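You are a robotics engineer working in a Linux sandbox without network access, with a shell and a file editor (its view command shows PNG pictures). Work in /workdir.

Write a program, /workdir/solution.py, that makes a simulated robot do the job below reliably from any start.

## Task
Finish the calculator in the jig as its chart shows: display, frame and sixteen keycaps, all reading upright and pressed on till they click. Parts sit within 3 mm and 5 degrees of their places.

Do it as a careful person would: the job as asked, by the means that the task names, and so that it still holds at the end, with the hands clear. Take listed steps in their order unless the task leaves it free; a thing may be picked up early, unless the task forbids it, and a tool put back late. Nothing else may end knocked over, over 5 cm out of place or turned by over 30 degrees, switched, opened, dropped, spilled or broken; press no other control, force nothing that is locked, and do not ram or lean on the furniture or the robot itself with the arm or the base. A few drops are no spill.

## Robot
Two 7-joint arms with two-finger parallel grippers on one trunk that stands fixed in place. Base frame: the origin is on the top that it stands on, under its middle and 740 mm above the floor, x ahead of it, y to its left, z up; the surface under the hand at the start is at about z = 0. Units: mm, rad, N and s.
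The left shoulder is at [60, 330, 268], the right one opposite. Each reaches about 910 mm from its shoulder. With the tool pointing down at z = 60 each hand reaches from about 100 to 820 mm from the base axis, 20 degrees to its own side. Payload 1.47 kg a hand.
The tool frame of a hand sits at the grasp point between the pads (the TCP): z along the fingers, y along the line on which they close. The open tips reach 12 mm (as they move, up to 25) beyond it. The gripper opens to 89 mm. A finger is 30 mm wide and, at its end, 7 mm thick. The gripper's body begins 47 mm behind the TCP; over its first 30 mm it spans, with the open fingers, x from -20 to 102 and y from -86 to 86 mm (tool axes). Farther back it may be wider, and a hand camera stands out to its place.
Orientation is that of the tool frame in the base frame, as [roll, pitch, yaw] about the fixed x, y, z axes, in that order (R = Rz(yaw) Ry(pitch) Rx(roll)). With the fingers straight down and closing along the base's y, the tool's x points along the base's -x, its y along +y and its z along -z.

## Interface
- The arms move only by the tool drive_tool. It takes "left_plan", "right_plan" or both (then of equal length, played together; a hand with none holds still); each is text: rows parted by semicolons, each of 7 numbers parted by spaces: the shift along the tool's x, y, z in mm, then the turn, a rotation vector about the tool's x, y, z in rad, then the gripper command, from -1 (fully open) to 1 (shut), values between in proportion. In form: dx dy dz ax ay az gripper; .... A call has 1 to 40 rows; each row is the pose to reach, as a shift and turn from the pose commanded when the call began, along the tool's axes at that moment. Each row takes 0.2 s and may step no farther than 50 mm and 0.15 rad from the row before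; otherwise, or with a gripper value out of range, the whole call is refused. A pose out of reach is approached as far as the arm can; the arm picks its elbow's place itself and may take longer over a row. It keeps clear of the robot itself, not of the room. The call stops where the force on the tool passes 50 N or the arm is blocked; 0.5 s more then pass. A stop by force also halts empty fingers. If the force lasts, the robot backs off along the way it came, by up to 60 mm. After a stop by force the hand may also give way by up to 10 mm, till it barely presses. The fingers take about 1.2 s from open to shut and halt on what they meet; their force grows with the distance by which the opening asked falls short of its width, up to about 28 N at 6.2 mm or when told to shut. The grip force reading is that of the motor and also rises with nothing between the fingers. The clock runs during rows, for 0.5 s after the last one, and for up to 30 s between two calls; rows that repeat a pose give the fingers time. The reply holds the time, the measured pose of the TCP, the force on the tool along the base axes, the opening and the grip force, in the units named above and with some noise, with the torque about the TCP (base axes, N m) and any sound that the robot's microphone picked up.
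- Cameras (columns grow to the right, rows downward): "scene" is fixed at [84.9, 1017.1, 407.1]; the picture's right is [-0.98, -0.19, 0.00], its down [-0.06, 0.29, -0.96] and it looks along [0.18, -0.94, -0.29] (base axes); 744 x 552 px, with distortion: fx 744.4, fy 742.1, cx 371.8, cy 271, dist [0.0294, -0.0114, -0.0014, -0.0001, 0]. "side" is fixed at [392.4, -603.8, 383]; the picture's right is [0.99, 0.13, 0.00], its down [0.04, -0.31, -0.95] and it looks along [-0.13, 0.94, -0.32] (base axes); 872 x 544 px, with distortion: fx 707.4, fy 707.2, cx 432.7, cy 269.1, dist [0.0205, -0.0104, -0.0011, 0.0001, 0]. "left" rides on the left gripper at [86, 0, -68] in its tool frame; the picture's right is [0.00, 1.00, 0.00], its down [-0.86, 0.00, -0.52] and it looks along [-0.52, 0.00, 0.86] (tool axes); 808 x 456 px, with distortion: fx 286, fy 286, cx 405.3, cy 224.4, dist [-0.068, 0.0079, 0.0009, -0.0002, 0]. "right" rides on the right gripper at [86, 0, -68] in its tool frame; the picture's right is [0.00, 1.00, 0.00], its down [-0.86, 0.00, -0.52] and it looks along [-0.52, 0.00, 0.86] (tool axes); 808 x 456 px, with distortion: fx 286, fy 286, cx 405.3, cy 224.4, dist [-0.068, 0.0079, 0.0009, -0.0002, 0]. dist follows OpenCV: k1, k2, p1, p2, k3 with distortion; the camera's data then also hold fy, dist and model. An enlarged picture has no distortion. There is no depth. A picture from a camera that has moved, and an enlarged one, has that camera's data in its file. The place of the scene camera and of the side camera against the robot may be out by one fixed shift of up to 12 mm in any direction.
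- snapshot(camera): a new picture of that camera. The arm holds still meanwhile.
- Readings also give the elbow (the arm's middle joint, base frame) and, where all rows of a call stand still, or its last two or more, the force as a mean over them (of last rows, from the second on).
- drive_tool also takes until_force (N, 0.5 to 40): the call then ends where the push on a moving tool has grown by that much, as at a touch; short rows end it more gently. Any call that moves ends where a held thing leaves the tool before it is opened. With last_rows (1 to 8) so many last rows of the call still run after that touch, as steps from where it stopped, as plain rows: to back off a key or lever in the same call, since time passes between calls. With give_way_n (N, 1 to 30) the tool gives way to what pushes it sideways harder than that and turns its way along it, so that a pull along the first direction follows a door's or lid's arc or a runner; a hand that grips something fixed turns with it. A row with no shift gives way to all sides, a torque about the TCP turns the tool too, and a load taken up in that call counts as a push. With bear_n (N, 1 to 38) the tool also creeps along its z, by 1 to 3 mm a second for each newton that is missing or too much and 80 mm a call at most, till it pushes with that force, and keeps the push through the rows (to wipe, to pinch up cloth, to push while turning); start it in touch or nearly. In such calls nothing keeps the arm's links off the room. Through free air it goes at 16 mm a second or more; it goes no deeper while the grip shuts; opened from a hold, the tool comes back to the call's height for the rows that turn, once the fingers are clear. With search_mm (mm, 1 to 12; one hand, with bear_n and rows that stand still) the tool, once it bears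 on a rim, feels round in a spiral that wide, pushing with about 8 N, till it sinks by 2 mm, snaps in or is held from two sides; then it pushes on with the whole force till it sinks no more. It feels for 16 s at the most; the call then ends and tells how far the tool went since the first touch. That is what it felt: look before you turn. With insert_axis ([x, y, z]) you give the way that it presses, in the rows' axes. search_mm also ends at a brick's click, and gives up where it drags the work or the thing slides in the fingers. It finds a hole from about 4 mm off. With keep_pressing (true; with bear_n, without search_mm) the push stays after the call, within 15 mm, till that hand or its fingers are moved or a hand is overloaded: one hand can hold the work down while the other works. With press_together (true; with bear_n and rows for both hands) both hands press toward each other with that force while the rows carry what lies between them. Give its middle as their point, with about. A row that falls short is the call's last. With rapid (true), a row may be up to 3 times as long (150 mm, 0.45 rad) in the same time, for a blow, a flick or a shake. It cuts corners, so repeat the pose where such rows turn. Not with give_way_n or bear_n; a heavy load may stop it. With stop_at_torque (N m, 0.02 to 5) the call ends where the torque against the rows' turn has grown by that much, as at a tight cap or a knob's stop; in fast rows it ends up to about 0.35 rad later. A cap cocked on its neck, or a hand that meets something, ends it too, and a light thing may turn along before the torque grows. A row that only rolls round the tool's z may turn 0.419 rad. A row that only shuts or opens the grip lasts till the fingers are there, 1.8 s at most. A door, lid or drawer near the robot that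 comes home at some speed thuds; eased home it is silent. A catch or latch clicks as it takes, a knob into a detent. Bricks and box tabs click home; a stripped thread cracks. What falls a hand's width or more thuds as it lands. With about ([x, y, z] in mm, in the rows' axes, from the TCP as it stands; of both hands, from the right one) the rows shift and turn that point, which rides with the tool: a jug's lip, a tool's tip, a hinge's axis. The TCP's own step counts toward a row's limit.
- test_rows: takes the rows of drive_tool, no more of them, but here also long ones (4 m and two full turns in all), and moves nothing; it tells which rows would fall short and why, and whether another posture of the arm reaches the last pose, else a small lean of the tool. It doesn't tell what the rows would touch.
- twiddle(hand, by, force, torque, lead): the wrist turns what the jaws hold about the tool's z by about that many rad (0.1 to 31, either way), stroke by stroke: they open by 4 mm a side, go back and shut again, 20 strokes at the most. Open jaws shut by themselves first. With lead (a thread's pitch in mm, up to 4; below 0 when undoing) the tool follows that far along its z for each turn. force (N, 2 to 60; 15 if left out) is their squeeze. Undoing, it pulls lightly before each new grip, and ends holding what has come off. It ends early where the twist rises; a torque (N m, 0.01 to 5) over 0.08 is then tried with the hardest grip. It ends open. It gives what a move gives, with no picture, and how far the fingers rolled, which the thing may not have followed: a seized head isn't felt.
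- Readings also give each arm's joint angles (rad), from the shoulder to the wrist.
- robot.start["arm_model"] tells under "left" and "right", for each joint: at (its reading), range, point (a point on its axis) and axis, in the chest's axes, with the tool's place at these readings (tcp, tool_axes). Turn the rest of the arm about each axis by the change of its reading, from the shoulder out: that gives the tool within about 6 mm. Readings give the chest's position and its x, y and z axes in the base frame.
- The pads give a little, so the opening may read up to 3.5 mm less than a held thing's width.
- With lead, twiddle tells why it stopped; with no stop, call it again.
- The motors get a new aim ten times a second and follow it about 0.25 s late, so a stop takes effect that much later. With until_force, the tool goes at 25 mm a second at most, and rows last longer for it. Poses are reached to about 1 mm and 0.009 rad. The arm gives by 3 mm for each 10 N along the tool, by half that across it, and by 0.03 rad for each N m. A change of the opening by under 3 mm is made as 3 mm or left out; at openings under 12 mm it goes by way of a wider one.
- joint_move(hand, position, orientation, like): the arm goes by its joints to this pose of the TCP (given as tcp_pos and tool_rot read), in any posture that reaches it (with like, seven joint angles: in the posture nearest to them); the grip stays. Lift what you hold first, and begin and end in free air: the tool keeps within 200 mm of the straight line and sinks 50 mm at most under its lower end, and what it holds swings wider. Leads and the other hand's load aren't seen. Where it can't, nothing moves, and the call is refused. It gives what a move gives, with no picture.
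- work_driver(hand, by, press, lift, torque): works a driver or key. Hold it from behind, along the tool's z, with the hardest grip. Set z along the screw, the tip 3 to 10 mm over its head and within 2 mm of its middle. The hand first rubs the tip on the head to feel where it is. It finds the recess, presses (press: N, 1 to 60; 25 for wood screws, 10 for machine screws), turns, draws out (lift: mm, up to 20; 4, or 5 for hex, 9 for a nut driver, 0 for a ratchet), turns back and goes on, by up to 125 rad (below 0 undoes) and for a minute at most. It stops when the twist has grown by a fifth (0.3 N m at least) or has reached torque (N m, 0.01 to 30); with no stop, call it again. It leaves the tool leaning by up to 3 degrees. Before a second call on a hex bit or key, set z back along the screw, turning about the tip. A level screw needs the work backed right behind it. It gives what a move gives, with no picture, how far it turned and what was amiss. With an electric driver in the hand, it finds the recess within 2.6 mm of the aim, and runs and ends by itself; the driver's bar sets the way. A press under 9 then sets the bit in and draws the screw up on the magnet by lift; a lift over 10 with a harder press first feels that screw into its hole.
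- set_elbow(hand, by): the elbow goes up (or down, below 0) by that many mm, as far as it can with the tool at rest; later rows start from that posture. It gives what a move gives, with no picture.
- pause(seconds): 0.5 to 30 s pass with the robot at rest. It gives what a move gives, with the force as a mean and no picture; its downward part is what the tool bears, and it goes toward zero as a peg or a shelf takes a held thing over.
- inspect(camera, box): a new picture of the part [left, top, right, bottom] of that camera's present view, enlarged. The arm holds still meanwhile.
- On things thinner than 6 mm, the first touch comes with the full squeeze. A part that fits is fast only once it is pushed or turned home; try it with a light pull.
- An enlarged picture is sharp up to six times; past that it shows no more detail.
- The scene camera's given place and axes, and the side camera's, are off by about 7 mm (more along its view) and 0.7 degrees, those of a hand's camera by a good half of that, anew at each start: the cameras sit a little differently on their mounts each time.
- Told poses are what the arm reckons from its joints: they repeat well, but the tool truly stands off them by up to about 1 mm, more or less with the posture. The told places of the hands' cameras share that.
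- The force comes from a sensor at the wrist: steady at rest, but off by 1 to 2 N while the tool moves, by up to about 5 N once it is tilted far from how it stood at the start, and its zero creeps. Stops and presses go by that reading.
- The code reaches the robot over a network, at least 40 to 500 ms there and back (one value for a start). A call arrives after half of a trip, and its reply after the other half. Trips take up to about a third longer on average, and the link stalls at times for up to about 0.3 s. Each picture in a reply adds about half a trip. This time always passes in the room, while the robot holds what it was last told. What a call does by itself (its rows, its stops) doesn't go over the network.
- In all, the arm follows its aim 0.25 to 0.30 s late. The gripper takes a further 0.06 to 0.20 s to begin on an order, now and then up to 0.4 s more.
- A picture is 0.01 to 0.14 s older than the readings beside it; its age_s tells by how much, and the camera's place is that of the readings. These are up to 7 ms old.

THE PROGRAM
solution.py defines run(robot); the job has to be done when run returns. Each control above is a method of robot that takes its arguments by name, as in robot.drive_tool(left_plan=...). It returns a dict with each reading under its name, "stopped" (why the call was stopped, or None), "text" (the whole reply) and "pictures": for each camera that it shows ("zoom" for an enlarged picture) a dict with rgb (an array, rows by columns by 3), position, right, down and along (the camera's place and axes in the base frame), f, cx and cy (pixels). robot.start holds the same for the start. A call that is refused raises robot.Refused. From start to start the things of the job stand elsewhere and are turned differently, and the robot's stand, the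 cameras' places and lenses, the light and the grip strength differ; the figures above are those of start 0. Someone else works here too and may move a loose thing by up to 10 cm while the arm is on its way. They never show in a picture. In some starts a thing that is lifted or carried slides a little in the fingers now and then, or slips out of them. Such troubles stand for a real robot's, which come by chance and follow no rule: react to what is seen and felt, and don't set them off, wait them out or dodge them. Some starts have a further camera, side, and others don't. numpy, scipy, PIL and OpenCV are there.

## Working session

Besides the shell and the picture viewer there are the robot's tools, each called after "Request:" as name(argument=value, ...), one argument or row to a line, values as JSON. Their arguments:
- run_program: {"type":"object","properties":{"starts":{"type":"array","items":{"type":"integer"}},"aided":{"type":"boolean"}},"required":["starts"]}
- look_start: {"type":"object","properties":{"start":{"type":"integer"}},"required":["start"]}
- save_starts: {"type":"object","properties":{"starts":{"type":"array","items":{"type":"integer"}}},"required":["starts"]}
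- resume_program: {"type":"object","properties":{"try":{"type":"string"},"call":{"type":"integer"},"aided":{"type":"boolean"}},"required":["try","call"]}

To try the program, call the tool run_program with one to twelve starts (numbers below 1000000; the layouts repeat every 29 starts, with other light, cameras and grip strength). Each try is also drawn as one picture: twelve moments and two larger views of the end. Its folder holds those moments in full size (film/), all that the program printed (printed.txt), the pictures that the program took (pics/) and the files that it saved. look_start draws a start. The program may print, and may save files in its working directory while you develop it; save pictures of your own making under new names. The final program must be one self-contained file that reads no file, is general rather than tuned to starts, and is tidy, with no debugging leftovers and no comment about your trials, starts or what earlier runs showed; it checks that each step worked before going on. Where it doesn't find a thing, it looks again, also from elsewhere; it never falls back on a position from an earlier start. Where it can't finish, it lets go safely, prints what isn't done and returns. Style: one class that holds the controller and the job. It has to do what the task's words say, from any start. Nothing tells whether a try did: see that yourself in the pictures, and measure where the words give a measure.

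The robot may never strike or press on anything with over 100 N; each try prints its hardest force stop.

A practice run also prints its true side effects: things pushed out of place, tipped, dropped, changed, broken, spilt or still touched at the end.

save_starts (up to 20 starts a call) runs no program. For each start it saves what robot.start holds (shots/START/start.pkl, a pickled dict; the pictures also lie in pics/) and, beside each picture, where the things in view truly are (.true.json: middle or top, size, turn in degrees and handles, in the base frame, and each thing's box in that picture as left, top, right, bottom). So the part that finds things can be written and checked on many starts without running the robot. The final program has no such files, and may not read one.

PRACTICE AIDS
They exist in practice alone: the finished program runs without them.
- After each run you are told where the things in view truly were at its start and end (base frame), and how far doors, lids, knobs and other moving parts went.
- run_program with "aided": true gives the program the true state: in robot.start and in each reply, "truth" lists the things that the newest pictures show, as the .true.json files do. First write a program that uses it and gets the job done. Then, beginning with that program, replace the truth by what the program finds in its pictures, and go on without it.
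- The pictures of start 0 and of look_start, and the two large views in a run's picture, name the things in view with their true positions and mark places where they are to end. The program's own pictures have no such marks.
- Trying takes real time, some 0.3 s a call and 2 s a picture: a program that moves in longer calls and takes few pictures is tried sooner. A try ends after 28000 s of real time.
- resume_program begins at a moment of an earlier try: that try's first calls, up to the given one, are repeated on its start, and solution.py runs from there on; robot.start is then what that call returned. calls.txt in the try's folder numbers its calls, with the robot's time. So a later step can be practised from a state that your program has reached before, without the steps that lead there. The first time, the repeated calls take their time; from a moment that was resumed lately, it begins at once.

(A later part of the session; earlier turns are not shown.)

```bash
cd /workdir && wc -l dev/vision.py dev/job.py dev/trace.py && cat mk.sh ev.sh lg.sh && cat dev/job.py
```

```text
  580 dev/vision.py
  613 dev/job.py
   91 dev/trace.py
 1284 total
#!/bin/bash
cd /workdir; cat dev/vision.py dev/job.py dev/trace.py "$@" > solution.py; python3 -c "import solution"
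#!/bin/bash
# ev.sh start... : only the unusual events
for s in "$@"; do d=$(ls -d /workdir/runs/*_start$s | tail -1); echo "== $d"
python3 - $d/log.txt <<'P'
import sys,re
L=[l.rstrip() for l in open(sys.argv[1]) if '..drive' not in l and '..test' not in l]
blk=[];n=0
def show(x): print(re.sub(r'array|np.float64|stopped in |\(left hand\)|-> None(?= \()|G(?=\()| true \[[^\]]*\] err','',re.sub(r'\s+',' ',x))[:150])
chk={}
for l in L:
    if 'check' in l:
        w=l.split(); chk[w[2]]=(float(w[3]),l); continue
    blk.append(l)
    if ' survey -1' in l and n==0:
        n=1; [show(x) for x in blk[2:-1]]; blk=[]
    elif ' install ' in l:
        t='\n'.join(blk); odd=re.search('False|STOPPED|rescue|None$|move_elbow -|NO STEM|round|survey|set_aside|search|on_top',t,re.M) and not ('frame' in l and t.count('False')==1 and len(blk)<12 and 'STOPPED' not in t)
        if odd: [show(x) for x in blk if not re.search(r'plan_direct.*G\(.*r-?0.00|pick.*-> True|press_home -> True|grip True|look_at_held -> True|plan_release -> <|take_aim -> <.*p-?0.0|set_aside|move_elbow 300|STOPPED.*as much as was asked',x)]
        blk=[]
if chk: print('worst check',min(chk.values())[1])
for x in blk: show(x)
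P
done
#!/bin/bash
# lg.sh run [all]
d=$(ls -d /workdir/runs/*_start$1 | tail -1); echo $d
if [ -n "$2" ]; then cut -c1-${3:-260} $d/log.txt; else grep -v -E '\.\.(drive|test)' $d/log.txt | cut -c1-330; fi


class Assembler:
    """Controls the robot and builds the calculator."""

    def __init__(self, robot):
        self.robot = robot
        self.state = dict(robot.start)
        self.hand = "left"
        self.opening = 88.9
        self.mount = np.zeros(6)
        self.balance = np.ones(3)
        self.lens = None
        self.perch = None
        self.perches = []
        self.board = None
        self.chart = None
        self.loose = {}
        self.missed = {}
        self.failed = []
        self.seated = []
        self.held = None
        self.clicked = False

    # Moving

    def tool(self):
        rotation = Rotation.from_euler("xyz", self.state[self.hand + "_tool_rot"]).as_matrix()
        return rigid(self.state[self.hand + "_tcp_pos"], rotation)

    def bearing(self, position):
        x, y = np.asarray(position)[:2] - ARM_AXIS[self.hand]
        return np.arctan2(y, x)

    def twist(self, pose):
        """How far the camera is turned from pointing away from the arm's axis."""
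        return wrap(yaw_of(pose) - self.bearing(pose[:3, 3]))

    def plan_text(self, changes):
        grip = np.clip(1 - self.opening / 44.45, -1, 1)
        rows = (" ".join(f"{value:.4f}" for value in (*change, grip)) for change in changes)
        return {self.hand + "_plan": "; ".join(rows)}

    def changes_to(self, poses):
        back = np.linalg.inv(self.tool())
        changes, before = [], np.zeros(3)
        for pose in poses:
            shift, turn = np.split(change_of(back @ pose), 2)
            other = turn * (1 - 2 * PI / max(np.linalg.norm(turn), 1e-6))
            before = min((turn, other), key=lambda vector: np.linalg.norm(vector - before))
            changes.append(np.r_[shift, before])
        return changes

    def drive(self, changes, **options):
        """Runs rows, and notes a click or the loss of the held part; tells whether they ran to their end."""
        way = carry(self.tool(), np.array(changes)[:, :3])
        self.state.update(self.robot.drive_tool(**self.plan_text(changes), **options))
        self.clicked |= "snap" in self.state["text"]
        if self.held and ("left the tool" in (self.state["stopped"] or "") or self.state[self.hand + "_width"] < 9):
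            row = np.linalg.norm(way - self.tool()[:3, 3], axis=1).argmin()
            self.missed[self.held.name] = way[max(row - 1, 0)]
            self.held = None
            return False
        return not self.state["stopped"]

    def set_opening(self, opening):
        rows = 2 + int(abs(opening - self.state[self.hand + "_width"]) / 14)
        self.opening = opening
        self.drive([np.zeros(6)] * rows)

    def move_elbow(self, by):
        self.state.update(self.robot.set_elbow(hand=self.hand, by=by))

    def short_of(self, goal):
        change = self.changes_to([goal])[0]
        return max(np.linalg.norm(change[:3]), 150 * np.linalg.norm(change[3:]))

    def glide(self, goal, step=30.0, **options):
        """Goes straight to a pose nearby, shifting the elbow if the arm falls short; tells whether it got there."""
        for by in (0, -40, -60, 200):
            if by:
                self.move_elbow(by)
            if not self.drive(self.changes_to(between(self.tool(), goal, step))[:40], **options):
                return False
            if self.short_of(goal) < 3.5:
                return True
        return False

    def follow(self, way):
        """Goes through the poses; tells whether the last one was reached."""
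        poses = [pose for start, goal in zip([self.tool()] + way, way) for pose in between(start, goal, 42)]
        for first in range(0, len(poses), 22):
            leg = poses[first:first + 22]
            if not self.drive(self.changes_to(leg + leg[-1:])):
                return False
            if self.short_of(leg[-1]) > 5 and not (self.short_of(leg[-1]) < 50 and self.glide(leg[-1], 15)):
                return False
        return True

    def open_ground(self, position):
        """The nearest place where the hand can turn clear of the chart, the bracket and its own arm."""
        x, y, z = position
        if z < 200 and self.chart is not None:
            x = min(x, self.chart[0, 3] - 100)
        x = max(x, min(200, 400 - abs(y)))
        out = np.array([x, y]) - ARM_AXIS[self.hand]
        return np.r_[ARM_AXIS[self.hand] + out * max(1, 225 / np.linalg.norm(out)), z]

    def route(self, goal):
        """Poses that lead out to open ground, turn the upright hand there, pass over the jig and end at the goal."""
        start = self.tool()
        wrist = self.state[self.hand + "_joint angles"][6] * np.sign(ARM_AXIS[self.hand][1])
        twists, leans = [self.twist(start), self.twist(goal)], np.arcsin([start[2, 0], 0, 0, goal[2, 0]])
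        if abs(twists[0]) > MOST_TWIST:
            twists[0] = wrist + wrap(twists[0] - wrist)
        out, back = self.open_ground(start[:3, 3]), self.open_ground(goal[:3, 3])
        places = np.vstack([np.linspace(start[:3, 3], out, 40), [out] * 20,
                            [self.open_ground(place) for place in np.linspace(out, back, 200)],
                            [back] * 20, np.linspace(back, goal[:3, 3], 40)])
        pitch = np.interp(range(len(places)), (40, 60, 260, 280), leans)
        heading = np.interp(range(len(places)), (60, 260), twists) + np.unwrap([self.bearing(at) for at in places])
        if self.board is not None:
            lowest = min(start[2, 3], goal[2, 3]) if self.held else places[:, 2]
            places[1:-1, 2] = np.maximum(lowest, self.safe_height(places) + 35 * abs(leans).max())[1:-1]
        effort = np.maximum(np.linalg.norm(np.diff(places, axis=0), axis=1) / (26 if self.held else 36),
                            np.hypot(np.diff(heading), np.diff(pitch)) / 0.115)
        effort = np.r_[0, np.cumsum(effort + 1e-6)]
        marks = np.linspace(0, effort[-1], int(effort[-1]) + 2)[1:-1]
        way = np.array([np.interp(marks, effort, column) for column in (*places.T, heading, pitch)]).T
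        return [tool_pose(row[:3], *row[3:]) for row in way] + [goal]

    def off_jig(self, places):
        """How far outside the jig's outline places lie; 0 over it."""
        spots = carry(np.linalg.inv(self.board), places)
        return np.linalg.norm((spots - np.clip(spots, *JIG))[..., :2], axis=-1)

    def safe_height(self, places):
        """The lowest height of the tool at which it and its load pass over the loose parts and the jig."""
        reach = 65 if self.held and self.held.name not in KEYPAD else 30
        return np.interp(self.off_jig(places), (reach, reach + 30), (80, 53))

    def travel(self, goal):
        return self.follow(self.route(goal))

    def can_follow(self, poses):
        every = len(poses) // 30 + 1
        changes = self.changes_to(poses)
        reply = self.robot.test_rows(**self.plan_text(changes[every - 1:-3:every] + changes[-3:]))
        return "fall short" not in reply["text"]

    # Looking

    def view_of(self, picture):
        """A picture of the hand's camera as a view, with the tool's pose at that moment."""
        view = camera_view(picture, self.mount, self.balance)
        self.perches.append(change_of(np.linalg.inv(self.tool()) @ view.pose @ np.linalg.inv(offset(self.mount))))
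        self.perch = offset(np.mean(self.perches, axis=0)) @ offset(self.mount)
        view.tool = view.pose @ np.linalg.inv(self.perch)
        return view

    def wide_view(self):
        self.lens = self.view_of(self.robot.snapshot(camera=self.hand)["pictures"][self.hand])
        return self.lens

    def close_view(self, points, margin=6):
        """An enlarged view that takes in the points."""
        lens = SimpleNamespace(**{**vars(self.lens), "pose": self.tool() @ self.perch})
        pixels, size = project(lens, points.reshape(-1, 3)), np.array(lens.rgb.shape[1::-1])
        middle = (pixels.min(0) + pixels.max(0)) / 2
        half = np.maximum(np.ptp(pixels, axis=0) / 2 + margin, (68, 38))
        low = np.clip(middle - half, 0, size - 40)
        box = [int(v) for v in (*low, *np.clip(middle + half, low + 39, size - 1))]
        return self.view_of(self.robot.inspect(camera=self.hand, box=box)["pictures"]["zoom"])

    def find_keypad(self, view, low, high):
        for pose in scan(view, PATTERNS["keypad"], low, high, STEMS[0, 2], np.radians(range(-40, 41, 4)), 2, 0.6):
            score, pose = fit(view, PATTERNS["keypad"], pose)
            if score > 0.7:
                return level(*pose[:2, 3], 0, yaw_of(pose))
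        return None

    def find_board(self):
        """Parks the right arm, then looks along the table for the keypad's stems."""
        self.hand = "right"
        self.glide(rigid((0, 0, max(0, 330 - self.tool()[2, 3]))) @ self.tool())
        self.travel(tool_pose((300, -480, 340), 0.5))
        self.hand = "left"
        self.glide(rigid((0, 0, max(0, 300 - self.tool()[2, 3]))) @ self.tool())
        for y in (400, 170, 630, 280, 510, -60):
            self.travel(tool_pose((330, y, 300), PI / 2))
            view = self.wide_view()
            self.board = self.find_keypad(view, (180, y - 180), (480, y + 100))
            if self.board is not None:
                return
        raise RuntimeError("the calculator board was not found")

    def calibrate(self):
        """Measures the board and the camera's seat together from views of the stems from all round."""
        middle = self.board[:3, 3]
        outward = self.bearing(middle)
        sights = []
        for twist, height, aside in ((2.3, 130, 0), (1.4, 160, -50), (0.2, 200, -130), (0, 130, 0),
                                     (-0.2, 200, 130), (-1.4, 160, 50), (-2.3, 130, 0)):
            if not self.travel(tool_pose(middle + spin(z=outward) @ (0, aside, height), outward + twist)):
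                continue
            view = self.close_view(carry(self.board, STEMS), 36)
            seen = self.find_keypad(view, middle[:2] - 25, middle[:2] + 25)
            if seen is None:
                continue
            spots = [stem_spot(view, stem) for stem in carry(seen, STEMS)]
            shown = [index for index, spot in enumerate(spots) if spot is not None]
            sights.append((view, STEMS[shown], project(view, np.reshape([spots[index] for index in shown], (-1, 3)))))
            plate = np.median(colours(view, carry(seen, plane((-60, -60), (75, 60), 3, 21))), axis=(0, 1))
            if len(sights) == 1:
                balance = plate.mean() / plate
        if len(sights) < 4:
            raise RuntimeError("the stems could not be measured")

        def misses(guess):
            board, seat = level(guess[0], guess[1], 0, guess[2]), offset(guess[3:])
            return np.concatenate([
                (project(SimpleNamespace(**{**vars(view), "pose": view.pose @ seat}), carry(board, stems))
                 - pixels).ravel() for view, stems, pixels in sights])

        best = least_squares(misses, np.r_[middle[:2], yaw_of(self.board), np.zeros(6)], loss="soft_l1").x
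        self.board, self.mount, self.balance = level(best[0], best[1], 0, best[2]), best[3:], balance

    def find_chart(self):
        """Finds the foot of the leaning chart; unseen, it is taken to stand right behind the jig."""
        guess = self.board @ level(230, 0, 0)
        self.chart = self.board @ level(200, 0, 0)
        self.travel(tool_pose(carry(self.board, (160, 0, 300)), yaw_of(self.board)))
        view = self.wide_view()
        yaws = yaw_of(guess) + np.radians(np.arange(-9, 9.1, 0.75))
        for pose in scan(view, PATTERNS["chart"], guess[:2, 3] - (40, 90), guess[:2, 3] + (30, 90), 0, yaws, 2, 0.65)[:1]:
            self.chart = fit(view, PATTERNS["chart"], pose)[1]

    def note(self, found):
        """Keeps the poses of parts that were seen lying on the table."""
        for name, pose in found.items():
            if name not in self.seated and self.off_jig(pose[:3, 3]) > 0:
                self.loose[name] = pose

    def survey(self, side):
        """Looks over the whole work area in strips, with the camera to one side of the hand."""
        near, far = 10, self.board[0, 3] + 300
        middle = (near + far) / 2
        for y in self.board[1, 3] + (-220, 0, 220):
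            if not self.travel(tool_pose((310, y + 25 * side, 235), side * PI / 2)):
                continue
            view = self.wide_view()
            for name in {"display", "frame"} - set(self.seated):
                self.note(read_long_part(view, name, (near, y - 140), (far, y + 140)))
            for ranges in product(((near, middle), (middle, far)), ((y - 115, y), (y, y + 115))):
                low, high = np.transpose(ranges)
                self.note(read_keys(self.close_view(plane(low - 10, high + 10, 10, 13)), low, high))

    def look_all_round(self, name, spot):
        """Looks from four sides for a part near a spot, however it has come to lie."""
        reach = 75 if name in KEYPAD else 100
        low, high = spot[:2] - reach, spot[:2] + reach
        place = self.open_ground((spot[0], spot[1], 150))
        twists = np.array([2.4, 0.8, -0.8, -2.4]) * np.copysign(1, self.twist(self.tool()))
        self.opening = 88.9
        views = [self.close_view(plane(low, high, 25, 20)) for twist in twists
                 if self.travel(tool_pose(place, self.bearing(place) + twist))]
        for one, other in combinations([read_parts(view, name, low, high) for view in views], 2):
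< truncated lines 302-363 >
... self.held
        tool, middle, swing = view.tool, grasp.pose[:3, 3], 3 + int(abs(grasp.pose[1, 1]) > 0.7)
        pat = grasp.looks or looks_of(grasp.name, view, tool @ grasp.pose)
        for depths, tilts in (((0,), (0,)), ((-4, 0, 4, 8), np.arange(-0.45, 0.46, 0.15))):
            tries = [tool @ rigid(middle + (slide, 0, depth), spin(y=tilt)) @ rigid(-middle) @ grasp.pose
                     for slide in np.arange(-12, 12.1, 0.6) for depth in depths for tilt in tilts]
            pose = max(tries, key=lambda tried: match(view, pat, tried))
            for _ in range(2):
                score, pose = fit(view, grasp.looks or looks_of(grasp.name, view, pose), pose, (0, 1, 2, swing))
            grasp.score = score
            if score > 0.78:
                grasp.pose = np.linalg.inv(tool) @ pose
                return True
        return False

    def take_aim(self):
        """From above the seat: the tool's pose that has the held part home, or None if it or the stems are unseen."""
        name = self.held.name
        stems = carry(self.board, STEMS[[KEYPAD.index(name)] if name in KEYPAD else range(4)])
        view = self.close_view(np.vstack([carry(self.tool() @ self.held.pose, part_points(name)), stems]), 26)
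        shifts = [spot - stem for stem in stems if (spot := stem_spot(view, stem)) is not None]
        self.shifts = shifts
        if not (self.look_at_held(view) and shifts):
            return None
        return rigid(np.median(shifts, axis=0)) @ self.seat(name) @ np.linalg.inv(self.held.pose)

    def seen_in_place(self):
        """The fitted parts that show at their seats, print upright, from one side or another."""
        seen = set()
        for twist in (1.6, 0, -1.6):
            if len(seen) < len(self.seated) and self.travel(
                    tool_pose(carry(self.board, (30, 0, 190)), self.bearing(self.board[:3, 3]) + twist)):
                view = self.close_view(carry(self.board, box_points(*JIG, 50)), 12)
                for name in set(self.seated) - seen:
                    seat = self.seat(name)
                    score, pose = fit(view, looks_of(name, view, seat), seat)
                    change = change_of(np.linalg.inv(seat) @ pose)
                    print("   check", twist, name, round(score, 2), change.round(2)[[0, 1, 5]])
                    if score > 0.6 and np.linalg.norm(change[:3]) < 3 and abs(change[5]) < np.radians(5):
                        seen.add(name)
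        return seen

    # Planning

    def seat(self, name):
        return self.board @ level(*SEAT[name])

    def obstacles(self, without):
        leaning = self.chart @ rigid((0, 0, 0), spin(y=PI / 6))
        return [block(np.eye(4), *BRACKET),
                block(leaning, (-5, -CHART_HALF_WIDTH - 10, -20), (200, CHART_HALF_WIDTH + 10, 320)),
                block(self.board, *JIG),
                block(self.board, (-52, -50, 0), (52, 50, 25)),
                block(self.board, *NEXT_BENCH),
                *(block(self.board @ rigid(stem), (-3, -3, -5), (3, 3, 3)) for stem in STEMS),
                *(part_block(name, pose) for name, pose in self.loose.items() if name != without),
                *(part_block(name, self.seat(name)) for name in self.seated)]

    def room_for(self, grasp, part_pose, blocks):
        """The hand's least clearance at a part, open and shut, and on its last stretch from open ground."""
        tool = part_pose @ np.linalg.inv(grasp.pose)
        points = hand_points(round(grasp.opening))
        there = carry(tool, np.vstack([points, finger_points(round(grasp.width))]))
        if abs(self.twist(tool)) > MOST_TWIST or there[:, 2].min() < 1:
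            return -np.inf
        above = backed_off(tool)
        way = [tool_pose(place, self.twist(above) + self.bearing(place), np.arcsin(above[2, 0]))
               for place in np.linspace(above[:3, 3], self.open_ground(above[:3, 3]), 4)[1:3]]
        return min(clearance(there, blocks),
                   clearance(np.vstack([carry(pose, points) for pose in (above, *way)]), blocks[:2]))

    def reaches(self, tool, margin=0):
        """Whether the arm gets to a pose of the tool from above, and a margin nearer to its own axis."""
        inward = rigid(spin(z=self.bearing(tool[:3, 3])) @ (-margin, 0, 0))
        return self.can_follow(self.route(backed_off(tool)) + [tool, inward @ tool])

    def by_cost(self, options, pose):
        """The grasps of (cost, grasp) options, the cheapest first; each failure at a like place adds to the cost."""
        def total(option):
            tool = pose @ np.linalg.inv(option[1].pose)
            changes = [change_of(np.linalg.inv(tool) @ failed) for failed in self.failed]
            return option[0] + sum(6 for c in changes if np.linalg.norm(c[:3]) < 15 and np.linalg.norm(c[3:]) < 0.12)

        return [grasp for _, grasp in sorted(options, key=total)]

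    def plan_direct(self, name):
        """A grasp that suits both where the part lies on the table and its seat, or None."""
        pose, seat, blocks = self.loose[name], self.seat(name), self.obstacles(name)
        options = []
        for quarter, pitch, slide in product(range(4) if name in KEYPAD else (1, 3), (0, -0.2, 0.2), (0, -5, 5)):
            grasp = make_grasp(name, np.eye(4), quarter * PI / 2, pitch, slide, 7.5 - 12 * abs(pitch), 11)
            room = self.room_for(grasp, pose, blocks)
            twists = [abs(self.twist(place @ np.linalg.inv(grasp.pose))) for place in (pose, seat)]
            if room > 1.5 and twists[1] < MOST_TWIST - 0.1:
                cost = 40 * abs(pitch) + abs(slide) + 2 * (1 - quarter % 2) + 0.3 * twists[0]
                options.append((cost + 1.5 * max(0, 8 - room), grasp))
        for grasp in self.by_cost(options, pose):
            back = np.linalg.inv(grasp.pose)
            if self.reaches(pose @ back, 8) and self.reaches(seat @ back):
                return grasp
        return None

    def plan_rescue(self, name):
        """A grasp that gets a part out of a tight place, or a fallen one back toward upright; or None."""
        pose, blocks = self.loose[name], self.obstacles(name)
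        flat, key = lies_flat(name, pose), name in KEYPAD
        faces = [upper_face(name, pose, eased) for eased in ((0,) if flat else (0, 0.5))]
        slides, gaps = ((0, -6, 6, -10, 10), (7,)) if key else ((0, -15, 15, -30, 30), (11, 6))
        options = []
        for face, turn, pitch in product(faces, np.arange(0, 2 * PI, PI / 12 if key and flat else PI / 2),
                                         (0, -0.2, 0.2, -0.35, 0.35, -0.5, 0.5, -0.65, 0.65)):
            rated = []
            for slide, bite, gap in product(slides, (7.5, 4.5, 2), gaps):
                grasp = make_grasp(name, face, turn, pitch, slide, bite, gap)
                lean = np.arccos(np.clip(-pose[2, :3] @ grasp.pose[2, :3], -1, 1))
                skew, area = np.arccos(min(abs(grasp.pose[1, :3]).max(), 1)), pad_area(grasp)
                if grasp.opening < 70 and lean < 0.8 and area > 30:
                    room = self.room_for(grasp, pose, blocks)
                    cost = (10 * lean + 0.4 * abs(slide) + 14 * skew - 0.4 * gap + max(0, 100 - area) / 8
                            + 16 * max(0, release_lean(grasp)[1] - 0.3) + max(0, 4 - room) + 8 * max(0, 1.5 - room))
                    if room > (1 if flat else -2.5):
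                        rated.append((cost, grasp))
            options += sorted(rated, key=lambda option: option[0])[:1]
        grasps = self.by_cost(options, pose)
        for margin, count in ((8, 40), (0, 200)):
            for grasp in grasps[:count]:
                if self.reaches(pose @ np.linalg.inv(grasp.pose), margin):
                    return grasp
        return None

    def plan_release(self):
        """A pose for the held part on open table near the hand, as nearly upright as the hand can lean; or None."""
        grasp, here, blocks = self.held, self.tool(), self.obstacles(None)
        lean = tool_pose((0, 0, 0), 0, release_lean(grasp)[0])
        load = np.vstack([hand_points(round(grasp.opening)), carry(grasp.pose, part_points(grasp.name))])
        lean = rigid((*-middle_of(grasp.name, lean @ grasp.pose)[:2], 2 - carry(lean, load)[:, 2].min())) @ lean
        spots = plane((200, self.board[1, 3] - 230), (self.chart[0, 3] - 100, self.board[1, 3] + 230), 15)
        spots = [spot for spot in spots.reshape(-1, 3) if np.linalg.norm(spot[:2] - ARM_AXIS[self.hand]) > 240]
        enough = SIZE[grasp.name][1] / 2 + 40
        spots.sort(key=lambda spot: np.linalg.norm(spot - here[:3, 3])
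                   + 30 * max(0, enough - clearance(spot[None] + 8 * UP, blocks)))
        twists = sorted((-2, -1.4, -0.7, 0, 0.7, 1.4, 2), key=lambda twist: abs(twist - self.twist(here)))
        for spot, twist in product(spots[:40], twists):
            tool = level(*spot, self.bearing(spot) + twist) @ lean
            if self.room_for(grasp, tool @ grasp.pose, blocks) > 3 and self.reaches(tool):
                return tool @ grasp.pose
        return None

    # Handling

    def pick(self, grasp, measured):
        """Takes a loose part up with the grasp; tells whether it is in the fingers."""
        name, back = grasp.name, np.linalg.inv(grasp.pose)
        self.missed[name] = self.loose[name][:3, 3]
        self.failed.append(self.loose[name] @ back)
        self.opening = grasp.opening
        if not self.travel(backed_off(self.loose[name] @ back)):
            return False
        if lies_flat(name, self.loose[name]) and not self.look_closely(grasp):
            self.failed.pop()
            return False
        pose = self.loose.pop(name)
        tool = pose @ back
        self.glide(backed_off(tool, 14))
        if self.glide(tool, 5, until_force=6) or not measured and self.short_of(tool) < 8:
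            self.set_opening(0)
            if self.state[self.hand + "_width"] > 9 and (not measured or self.look_at_grip(grasp, pose)):
                self.held = grasp
                if self.glide(backed_off(self.tool(), 22), 8):
                    self.failed.pop()
                    return True
        self.let_go(grasp.opening)
        return False

    def let_go(self, opening):
        self.held = None
        self.set_opening(opening)
        self.glide(backed_off(self.tool(), 30), 12)

    def set_aside(self):
        """Puts the held part down on the table."""
        grasp, pose = self.held, self.plan_release()
        if pose is None:
            raise RuntimeError("there is no room to put a part down")
        tool = pose @ np.linalg.inv(grasp.pose)
        if self.travel(backed_off(tool, 24)) and self.glide(rigid(6 * UP) @ tool):
            self.glide(rigid(-4 * UP) @ tool, 2, until_force=3)
        if self.held:
            self.missed[grasp.name] = self.tool()[:3, 3]
            if grasp.looks or release_lean(grasp)[1] < 0.1:
                self.loose[grasp.name] = level(*pose[:2, 3], SIZE[grasp.name][2], yaw_of(pose))
        self.let_go(grasp.opening)

    def push(self):
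        return self.state[self.hand + "_ft_force"][2]

    def bear_down(self, force, idle, **options):
        """Presses straight down, then takes the push off again."""
        down = self.tool()[:3, :3].T @ -UP
        self.drive([np.zeros(6)] * 3, bear_n=force, insert_axis=[float(v) for v in down], **options)
        if self.push() - idle > 2:
            self.drive(self.changes_to([rigid(0.3 * (self.push() - idle) * UP) @ self.tool()]))

    def press_on_top(self, grasp, tool):
        """Presses a part that sits on its seat with the fingertips; tells whether it is home."""
        opening = grasp.width - 14
        tips = carry(tool, finger_points(round(opening)))
        touch = rigid((SEAT[grasp.name][2] - tips[:, 2].min()) * UP) @ tool
        self.set_opening(opening)
        self.glide(rigid(8 * UP) @ touch, 10)
        self.bear_down(32, self.push())
        home = self.clicked or abs(self.tool()[2, 3] - touch[2, 3]) < 1.5
        self.glide(backed_off(self.tool(), 24), 12)
        return home

    def press_home(self):
        """Carries the held part to its seat, presses it on and lets go; tells whether it is home."""
        grasp = self.held
        rim = 11 if grasp.name == "frame" else 6
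        self.clicked = False
        for attempt, search in enumerate((0, 0, 0, 3, 4)):
            hover = rigid(28 * UP) @ self.seat(grasp.name) @ np.linalg.inv(grasp.pose)
            if not (self.held and (self.glide(hover, 8) if attempt else self.travel(hover))):
                return False
            tool = self.take_aim()
            if tool is None:
                continue
            if abs(tool[2, 0]) > 0.3 or not self.glide(rigid((rim + 3) * UP) @ tool, 10):
                return False
            idle = self.push()
            self.bear_down(12, idle)
            if search and not self.clicked and self.tool()[2, 3] - tool[2, 3] > 3.3:
                self.bear_down(12, idle, search_mm=search)
            sunk = self.held and np.linalg.norm(self.tool()[:3, 3] - tool[:3, 3]) < 3.3
            if sunk and not self.clicked:
                self.bear_down(28, idle)
            if sunk or self.clicked:
                self.missed[grasp.name] = tool[:3, 3]
                self.let_go(grasp.width + (3 if grasp.name in KEYPAD else 8))
                return self.clicked or self.press_on_top(grasp, tool)
            self.glide(rigid(10 * UP) @ self.tool(), 5)
        return False

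    def install(self, name):
        """Gets one part onto its seat; tells whether it is home."""
        for _ in range(10):
            if not self.locate(name):
                return False
            if self.state[self.hand + "_elbow"][2] < 480:
                self.move_elbow(300)
            direct = lies_flat(name, self.loose[name]) and self.plan_direct(name)
            grasp = direct or self.plan_rescue(name)
            if grasp is None:
                self.missed[name] = self.loose.pop(name)[:3, 3]
                return False
            if self.pick(grasp, bool(direct)) and direct and self.press_home():
                self.seated.append(name)
                return True
            if self.held:
                self.set_aside()
        return False

    def build(self):
        self.find_board()
        self.calibrate()
        self.find_chart()
        self.survey(-1)
        for name in ("display", "frame"):
            if not (self.install(name) or self.install(name)):
                raise RuntimeError(f"the {name} could not be fitted")
        for key in KEYPAD * 2:
            if key not in self.seated:
                self.install(key)

    def run(self):
        try:
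            self.build()
        except (RuntimeError, self.robot.Refused) as error:
            print("Stopped:", error)
        seen = self.seen_in_place()
        print("Not fitted:", [name for name in SIZE if name not in seen])


def run(robot):
    Assembler(robot).run()
```

```bash
cd /workdir && sed -n 296,368p dev/job.py; cat dev/trace.py
```

```text
        """Measures a part on the table, and its neighbours, from just above; tells whether the grasp still suits."""
        name = grasp.name
        planned = self.loose.pop(name)
        spot, reach = planned[:2, 3], 32 if name in KEYPAD else 15
        if name in KEYPAD:
            view = self.close_view(plane(spot - 40, spot + 40, 10, 13))
        else:
            view = self.close_view(carry(planned, part_points(name)), 30)
        self.note(read_parts(view, name, spot - reach, spot + reach))
        if name not in self.loose:
            return False
        if name == "frame" and self.loose[name][:3, 0] @ planned[:3, 0] < 0:
            self.loose[name] = self.loose[name] @ level(0, 0, 0, PI)
        pose = self.loose[name]
        grasp.looks = None if name == "frame" else likeness(name, view, pose)
        change = change_of(np.linalg.inv(planned) @ pose)
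        return (np.linalg.norm(change[:3]) < 6 and np.linalg.norm(change[3:]) < 0.1
                and self.room_for(grasp, pose, self.obstacles(name)) > 0)

    def look_at_grip(self, grasp, pose):
        """Measures the gripped part while it still lies on the table; tells whether it is as planned."""
        view = self.close_view(carry(pose, part_points(grasp.name)), 22)
        pat = grasp.looks or looks_of(grasp.name, view, pose)
        shifts = plane((-3, -1.8), (3, 1.8), 0.6).reshape(-1, 3) @ spin(z=yaw_of(view.tool)).T
        pose = max((rigid(shift) @ pose for shift in shifts), key=lambda tried: match(view, pat, tried))
        score, pose = fit(view, pat, pose)
        grasp.pose = np.linalg.inv(view.tool) @ pose
        grasp.looks = grasp.looks and likeness(grasp.name, view, pose)
        grasp.score = score
        return score > 0.7

    def look_at_held(self, view):
        """Measures how far the held part has slid or swung between the pads; tells whether it shows there."""
        grasp = self.held
        tool, middle, swing = view.tool, grasp.pose[:3, 3], 3 + int(abs(grasp.pose[1, 1]) > 0.7)
        pat = grasp.looks or looks_of(grasp.name, view, tool @ grasp.pose)
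        for depths, tilts in (((0,), (0,)), ((-4, 0, 4, 8), np.arange(-0.45, 0.46, 0.15))):
            tries = [tool @ rigid(middle + (slide, 0, depth), spin(y=tilt)) @ rigid(-middle) @ grasp.pose
                     for slide in np.arange(-12, 12.1, 0.6) for depth in depths for tilt in tilts]
            pose = max(tries, key=lambda tried: match(view, pat, tried))
            for _ in range(2):
                score, pose = fit(view, grasp.looks or looks_of(grasp.name, view, pose), pose, (0, 1, 2, swing))
            grasp.score = score
            if score > 0.78:
                grasp.pose = np.linalg.inv(tool) @ pose
                return True
        return False

    def take_aim(self):
        """From above the seat: the tool's pose that has the held part home, or None if it or the stems are unseen."""
        name = self.held.name
        stems = carry(self.board, STEMS[[KEYPAD.index(name)] if name in KEYPAD else range(4)])
        view = self.close_view(np.vstack([carry(self.tool() @ self.held.pose, part_points(name)), stems]), 26)
        shifts = [spot - stem for stem in stems if (spot := stem_spot(view, stem)) is not None]
        self.shifts = shifts
        if not (self.look_at_held(view) and shifts):
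            return None
        return rigid(np.median(shifts, axis=0)) @ self.seat(name) @ np.linalg.inv(self.held.pose)

    def seen_in_place(self):
        """The fitted parts that show at their seats, print upright, from one side or another."""
        seen = set()
        for twist in (1.6, 0, -1.6):
            if len(seen) < len(self.seated) and self.travel(
                    tool_pose(carry(self.board, (30, 0, 190)), self.bearing(self.board[:3, 3]) + twist)):
                view = self.close_view(carry(self.board, box_points(*JIG, 50)), 12)
                for name in set(self.seated) - seen:
                    seat = self.seat(name)
                    score, pose = fit(view, looks_of(name, view, seat), seat)
                    change = change_of(np.linalg.inv(seat) @ pose)
                    print("   check", twist, name, round(score, 2), change.round(2)[[0, 1, 5]])
                    if score > 0.6 and np.linalg.norm(change[:3]) < 3 and abs(change[5]) < np.radians(5):
                        seen.add(name)


import time as _t, functools as _f, traceback as _tb
np.set_printoptions(suppress=True, linewidth=200)
def _fmt(v):
    if isinstance(v,np.ndarray) and v.shape==(4,4): return '<%s h%.2f p%.2f>'%(v[:3,3].round(1),yaw_of(v),np.arcsin(v[2,0]))
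    if isinstance(v,SimpleNamespace) and hasattr(v,'opening'): return 'G(%s w%.1f %s r%s)'%(v.name,v.width,v.pose[:3,3].round(2),'%.2f/%.1f'%(v.pose[0,2],np.degrees(wrap(4*yaw_of(v.pose))/4)))
    if isinstance(v,np.ndarray): return str(v.round(1))
    if isinstance(v,dict): return str({k:round(float(x[0]),2) for k,x in v.items()})
    if isinstance(v,float): return '%.1f'%v
    return str(v)[:80]
_T0=_t.time(); _N=[0]
def _hook(name,after=None):
    f=getattr(Assembler,name,None)
    if f is None: return
    @_f.wraps(f)
    def g(self,*a,**k):
        r=f(self,*a,**k)
        print('%5.0f %4.0f'%(self.state['time_s'],_t.time()-_T0),name,*[_fmt(x) for x in a if not (isinstance(x,SimpleNamespace) and hasattr(x,'rgb'))],'->',_fmt(r),after(self) if after else '')
        return r
    setattr(Assembler,name,g)
for _n in 'install plan_direct plan_rescue plan_release pick set_aside survey press_home press_on_top'.split(): _hook(_n)
_NAMES=dict(zip(KEYPAD,'seven eight nine divide four five six times one two three minus clear zero equals plus'.split()),display='display module',frame='display frame')
_TR=[None]
_cp=Assembler.close_view
def _cpp(self,*a,**k):
    rob=self.robot
    class P:
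        def inspect(s,**k): o=rob.inspect(**k); _TR[0]=o.get('truth'); return o
    self.robot=P()
    try: return _cp(self,*a,**k)
    finally: self.robot=rob
Assembler.close_view=_cpp
def _true(s,held=None):
    held=held or s.held
    if not _TR[0] or not held: return ''
    for t in _TR[0]:
        if t['name'].startswith(_NAMES[held.name]):
            c=carry(np.linalg.inv(s.tool()),t['centre']); e=carry(held.pose,(0,0,-SIZE[held.name][2]/2))
            return 'true %s err %s %s'%(c.round(1),(e-c).round(1),'tilt %s'%t.get('tilt'))
    return ''
_hook('look_at_held',lambda s:'%s %.3f %s'%(_fmt(s.held),getattr(s.held,'score',0),_true(s)))
_lg=Assembler.look_at_grip
def _lgg(self,g,p):
    r=_lg(self,g,p); print('%5.0f      grip'%self.state['time_s'],r,_fmt(g),'%.3f'%g.score,_true(self,g)); return r
Assembler.look_at_grip=_lgg
_hook('take_aim',lambda s:np.round(s.shifts,1)[...,:2].tolist() if s.shifts else 'NO STEM')
_hook('move_elbow',lambda s:np.round(s.state['left_joint angles'],2)[2])
def _tt(name):
    for t in _TR[0] or []:
        if t['name'].startswith(_NAMES[name]): return 'true %s tilt %s'%(t['centre'],t.get('tilt'))
    return ''
_la=Assembler.look_all_round
def _laa(s,name,spot):
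    _la(s,name,spot); p=s.loose.get(name)
    print('%5.0f %4.0f all_round'%(s.state['time_s'],_t.time()-_T0),name,spot.round(),'->',None if p is None else (middle_of(name,p).round(1),'tilt %.0f'%np.degrees(np.arccos(min(1,p[2,2])))),_tt(name))
Assembler.look_all_round=_laa
_fb=find_box
def find_box(views,name,spots,others):
    r=_fb(views,name,spots,others); print('           box',name,round(r[0],2),r[1][:3,3].round(1)); return r
_hook('calibrate',lambda s:(s.board[:2,3].round(2),round(yaw_of(s.board),4),s.mount.round(3)))
_hook('find_chart',lambda s:((np.linalg.inv(s.board)@s.chart)[:2,3].round(1),round(yaw_of(s.chart),3)))
_hook('bear_down',lambda s:(s.tool()[:3,3].round(1),s.clicked))
_drive=Assembler.drive
def _d(self,ch,**o):
    if _t.time()-_T0>1500: raise SystemError('dev time limit')
    r=_drive(self,ch,**o); h=self.hand
    ex=[l for l in self.state['text'].split('\n') if not l.startswith(('left','right','chest','time_s'))]
    if self.state['stopped']: print('%5.0f      STOPPED'%self.state['time_s'],_fmt(self.tool()),self.state['stopped'][:110])
    print('%5.0f      ..drive'%self.state['time_s'],len(ch),o or '',_fmt(self.tool()),'F',self.state[h+'_ft_force'],'w',self.state[h+'_width'],'q',np.round(self.state[h+'_joint angles'],1),'elb',self.state[h+'_elbow'][2],ex or '')
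    return r
Assembler.drive=_d
_cf=Assembler.can_follow
def _c(self,poses):
    rob=self.robot; out=[]
    class P:
        def test_rows(s,**k): o=rob.test_rows(**k); out.append(o['text']); return o
    self.robot=P()
    try: r=_cf(self,poses)
    finally: self.robot=rob
    if not r: print('           ..test',_fmt(poses[-1]),out[0].replace('\n',' ')[:260])
    return r
Assembler.can_follow=_c
_run=run
def run(robot):
    import sys,builtins
    log=open('log.txt','w'); pr=builtins.print
    def p2(*a,**k): pr(*a,file=log,flush=True)
    builtins.print=p2
    try: _run(robot)
    except Exception: print(_tb.format_exc()); raise
```

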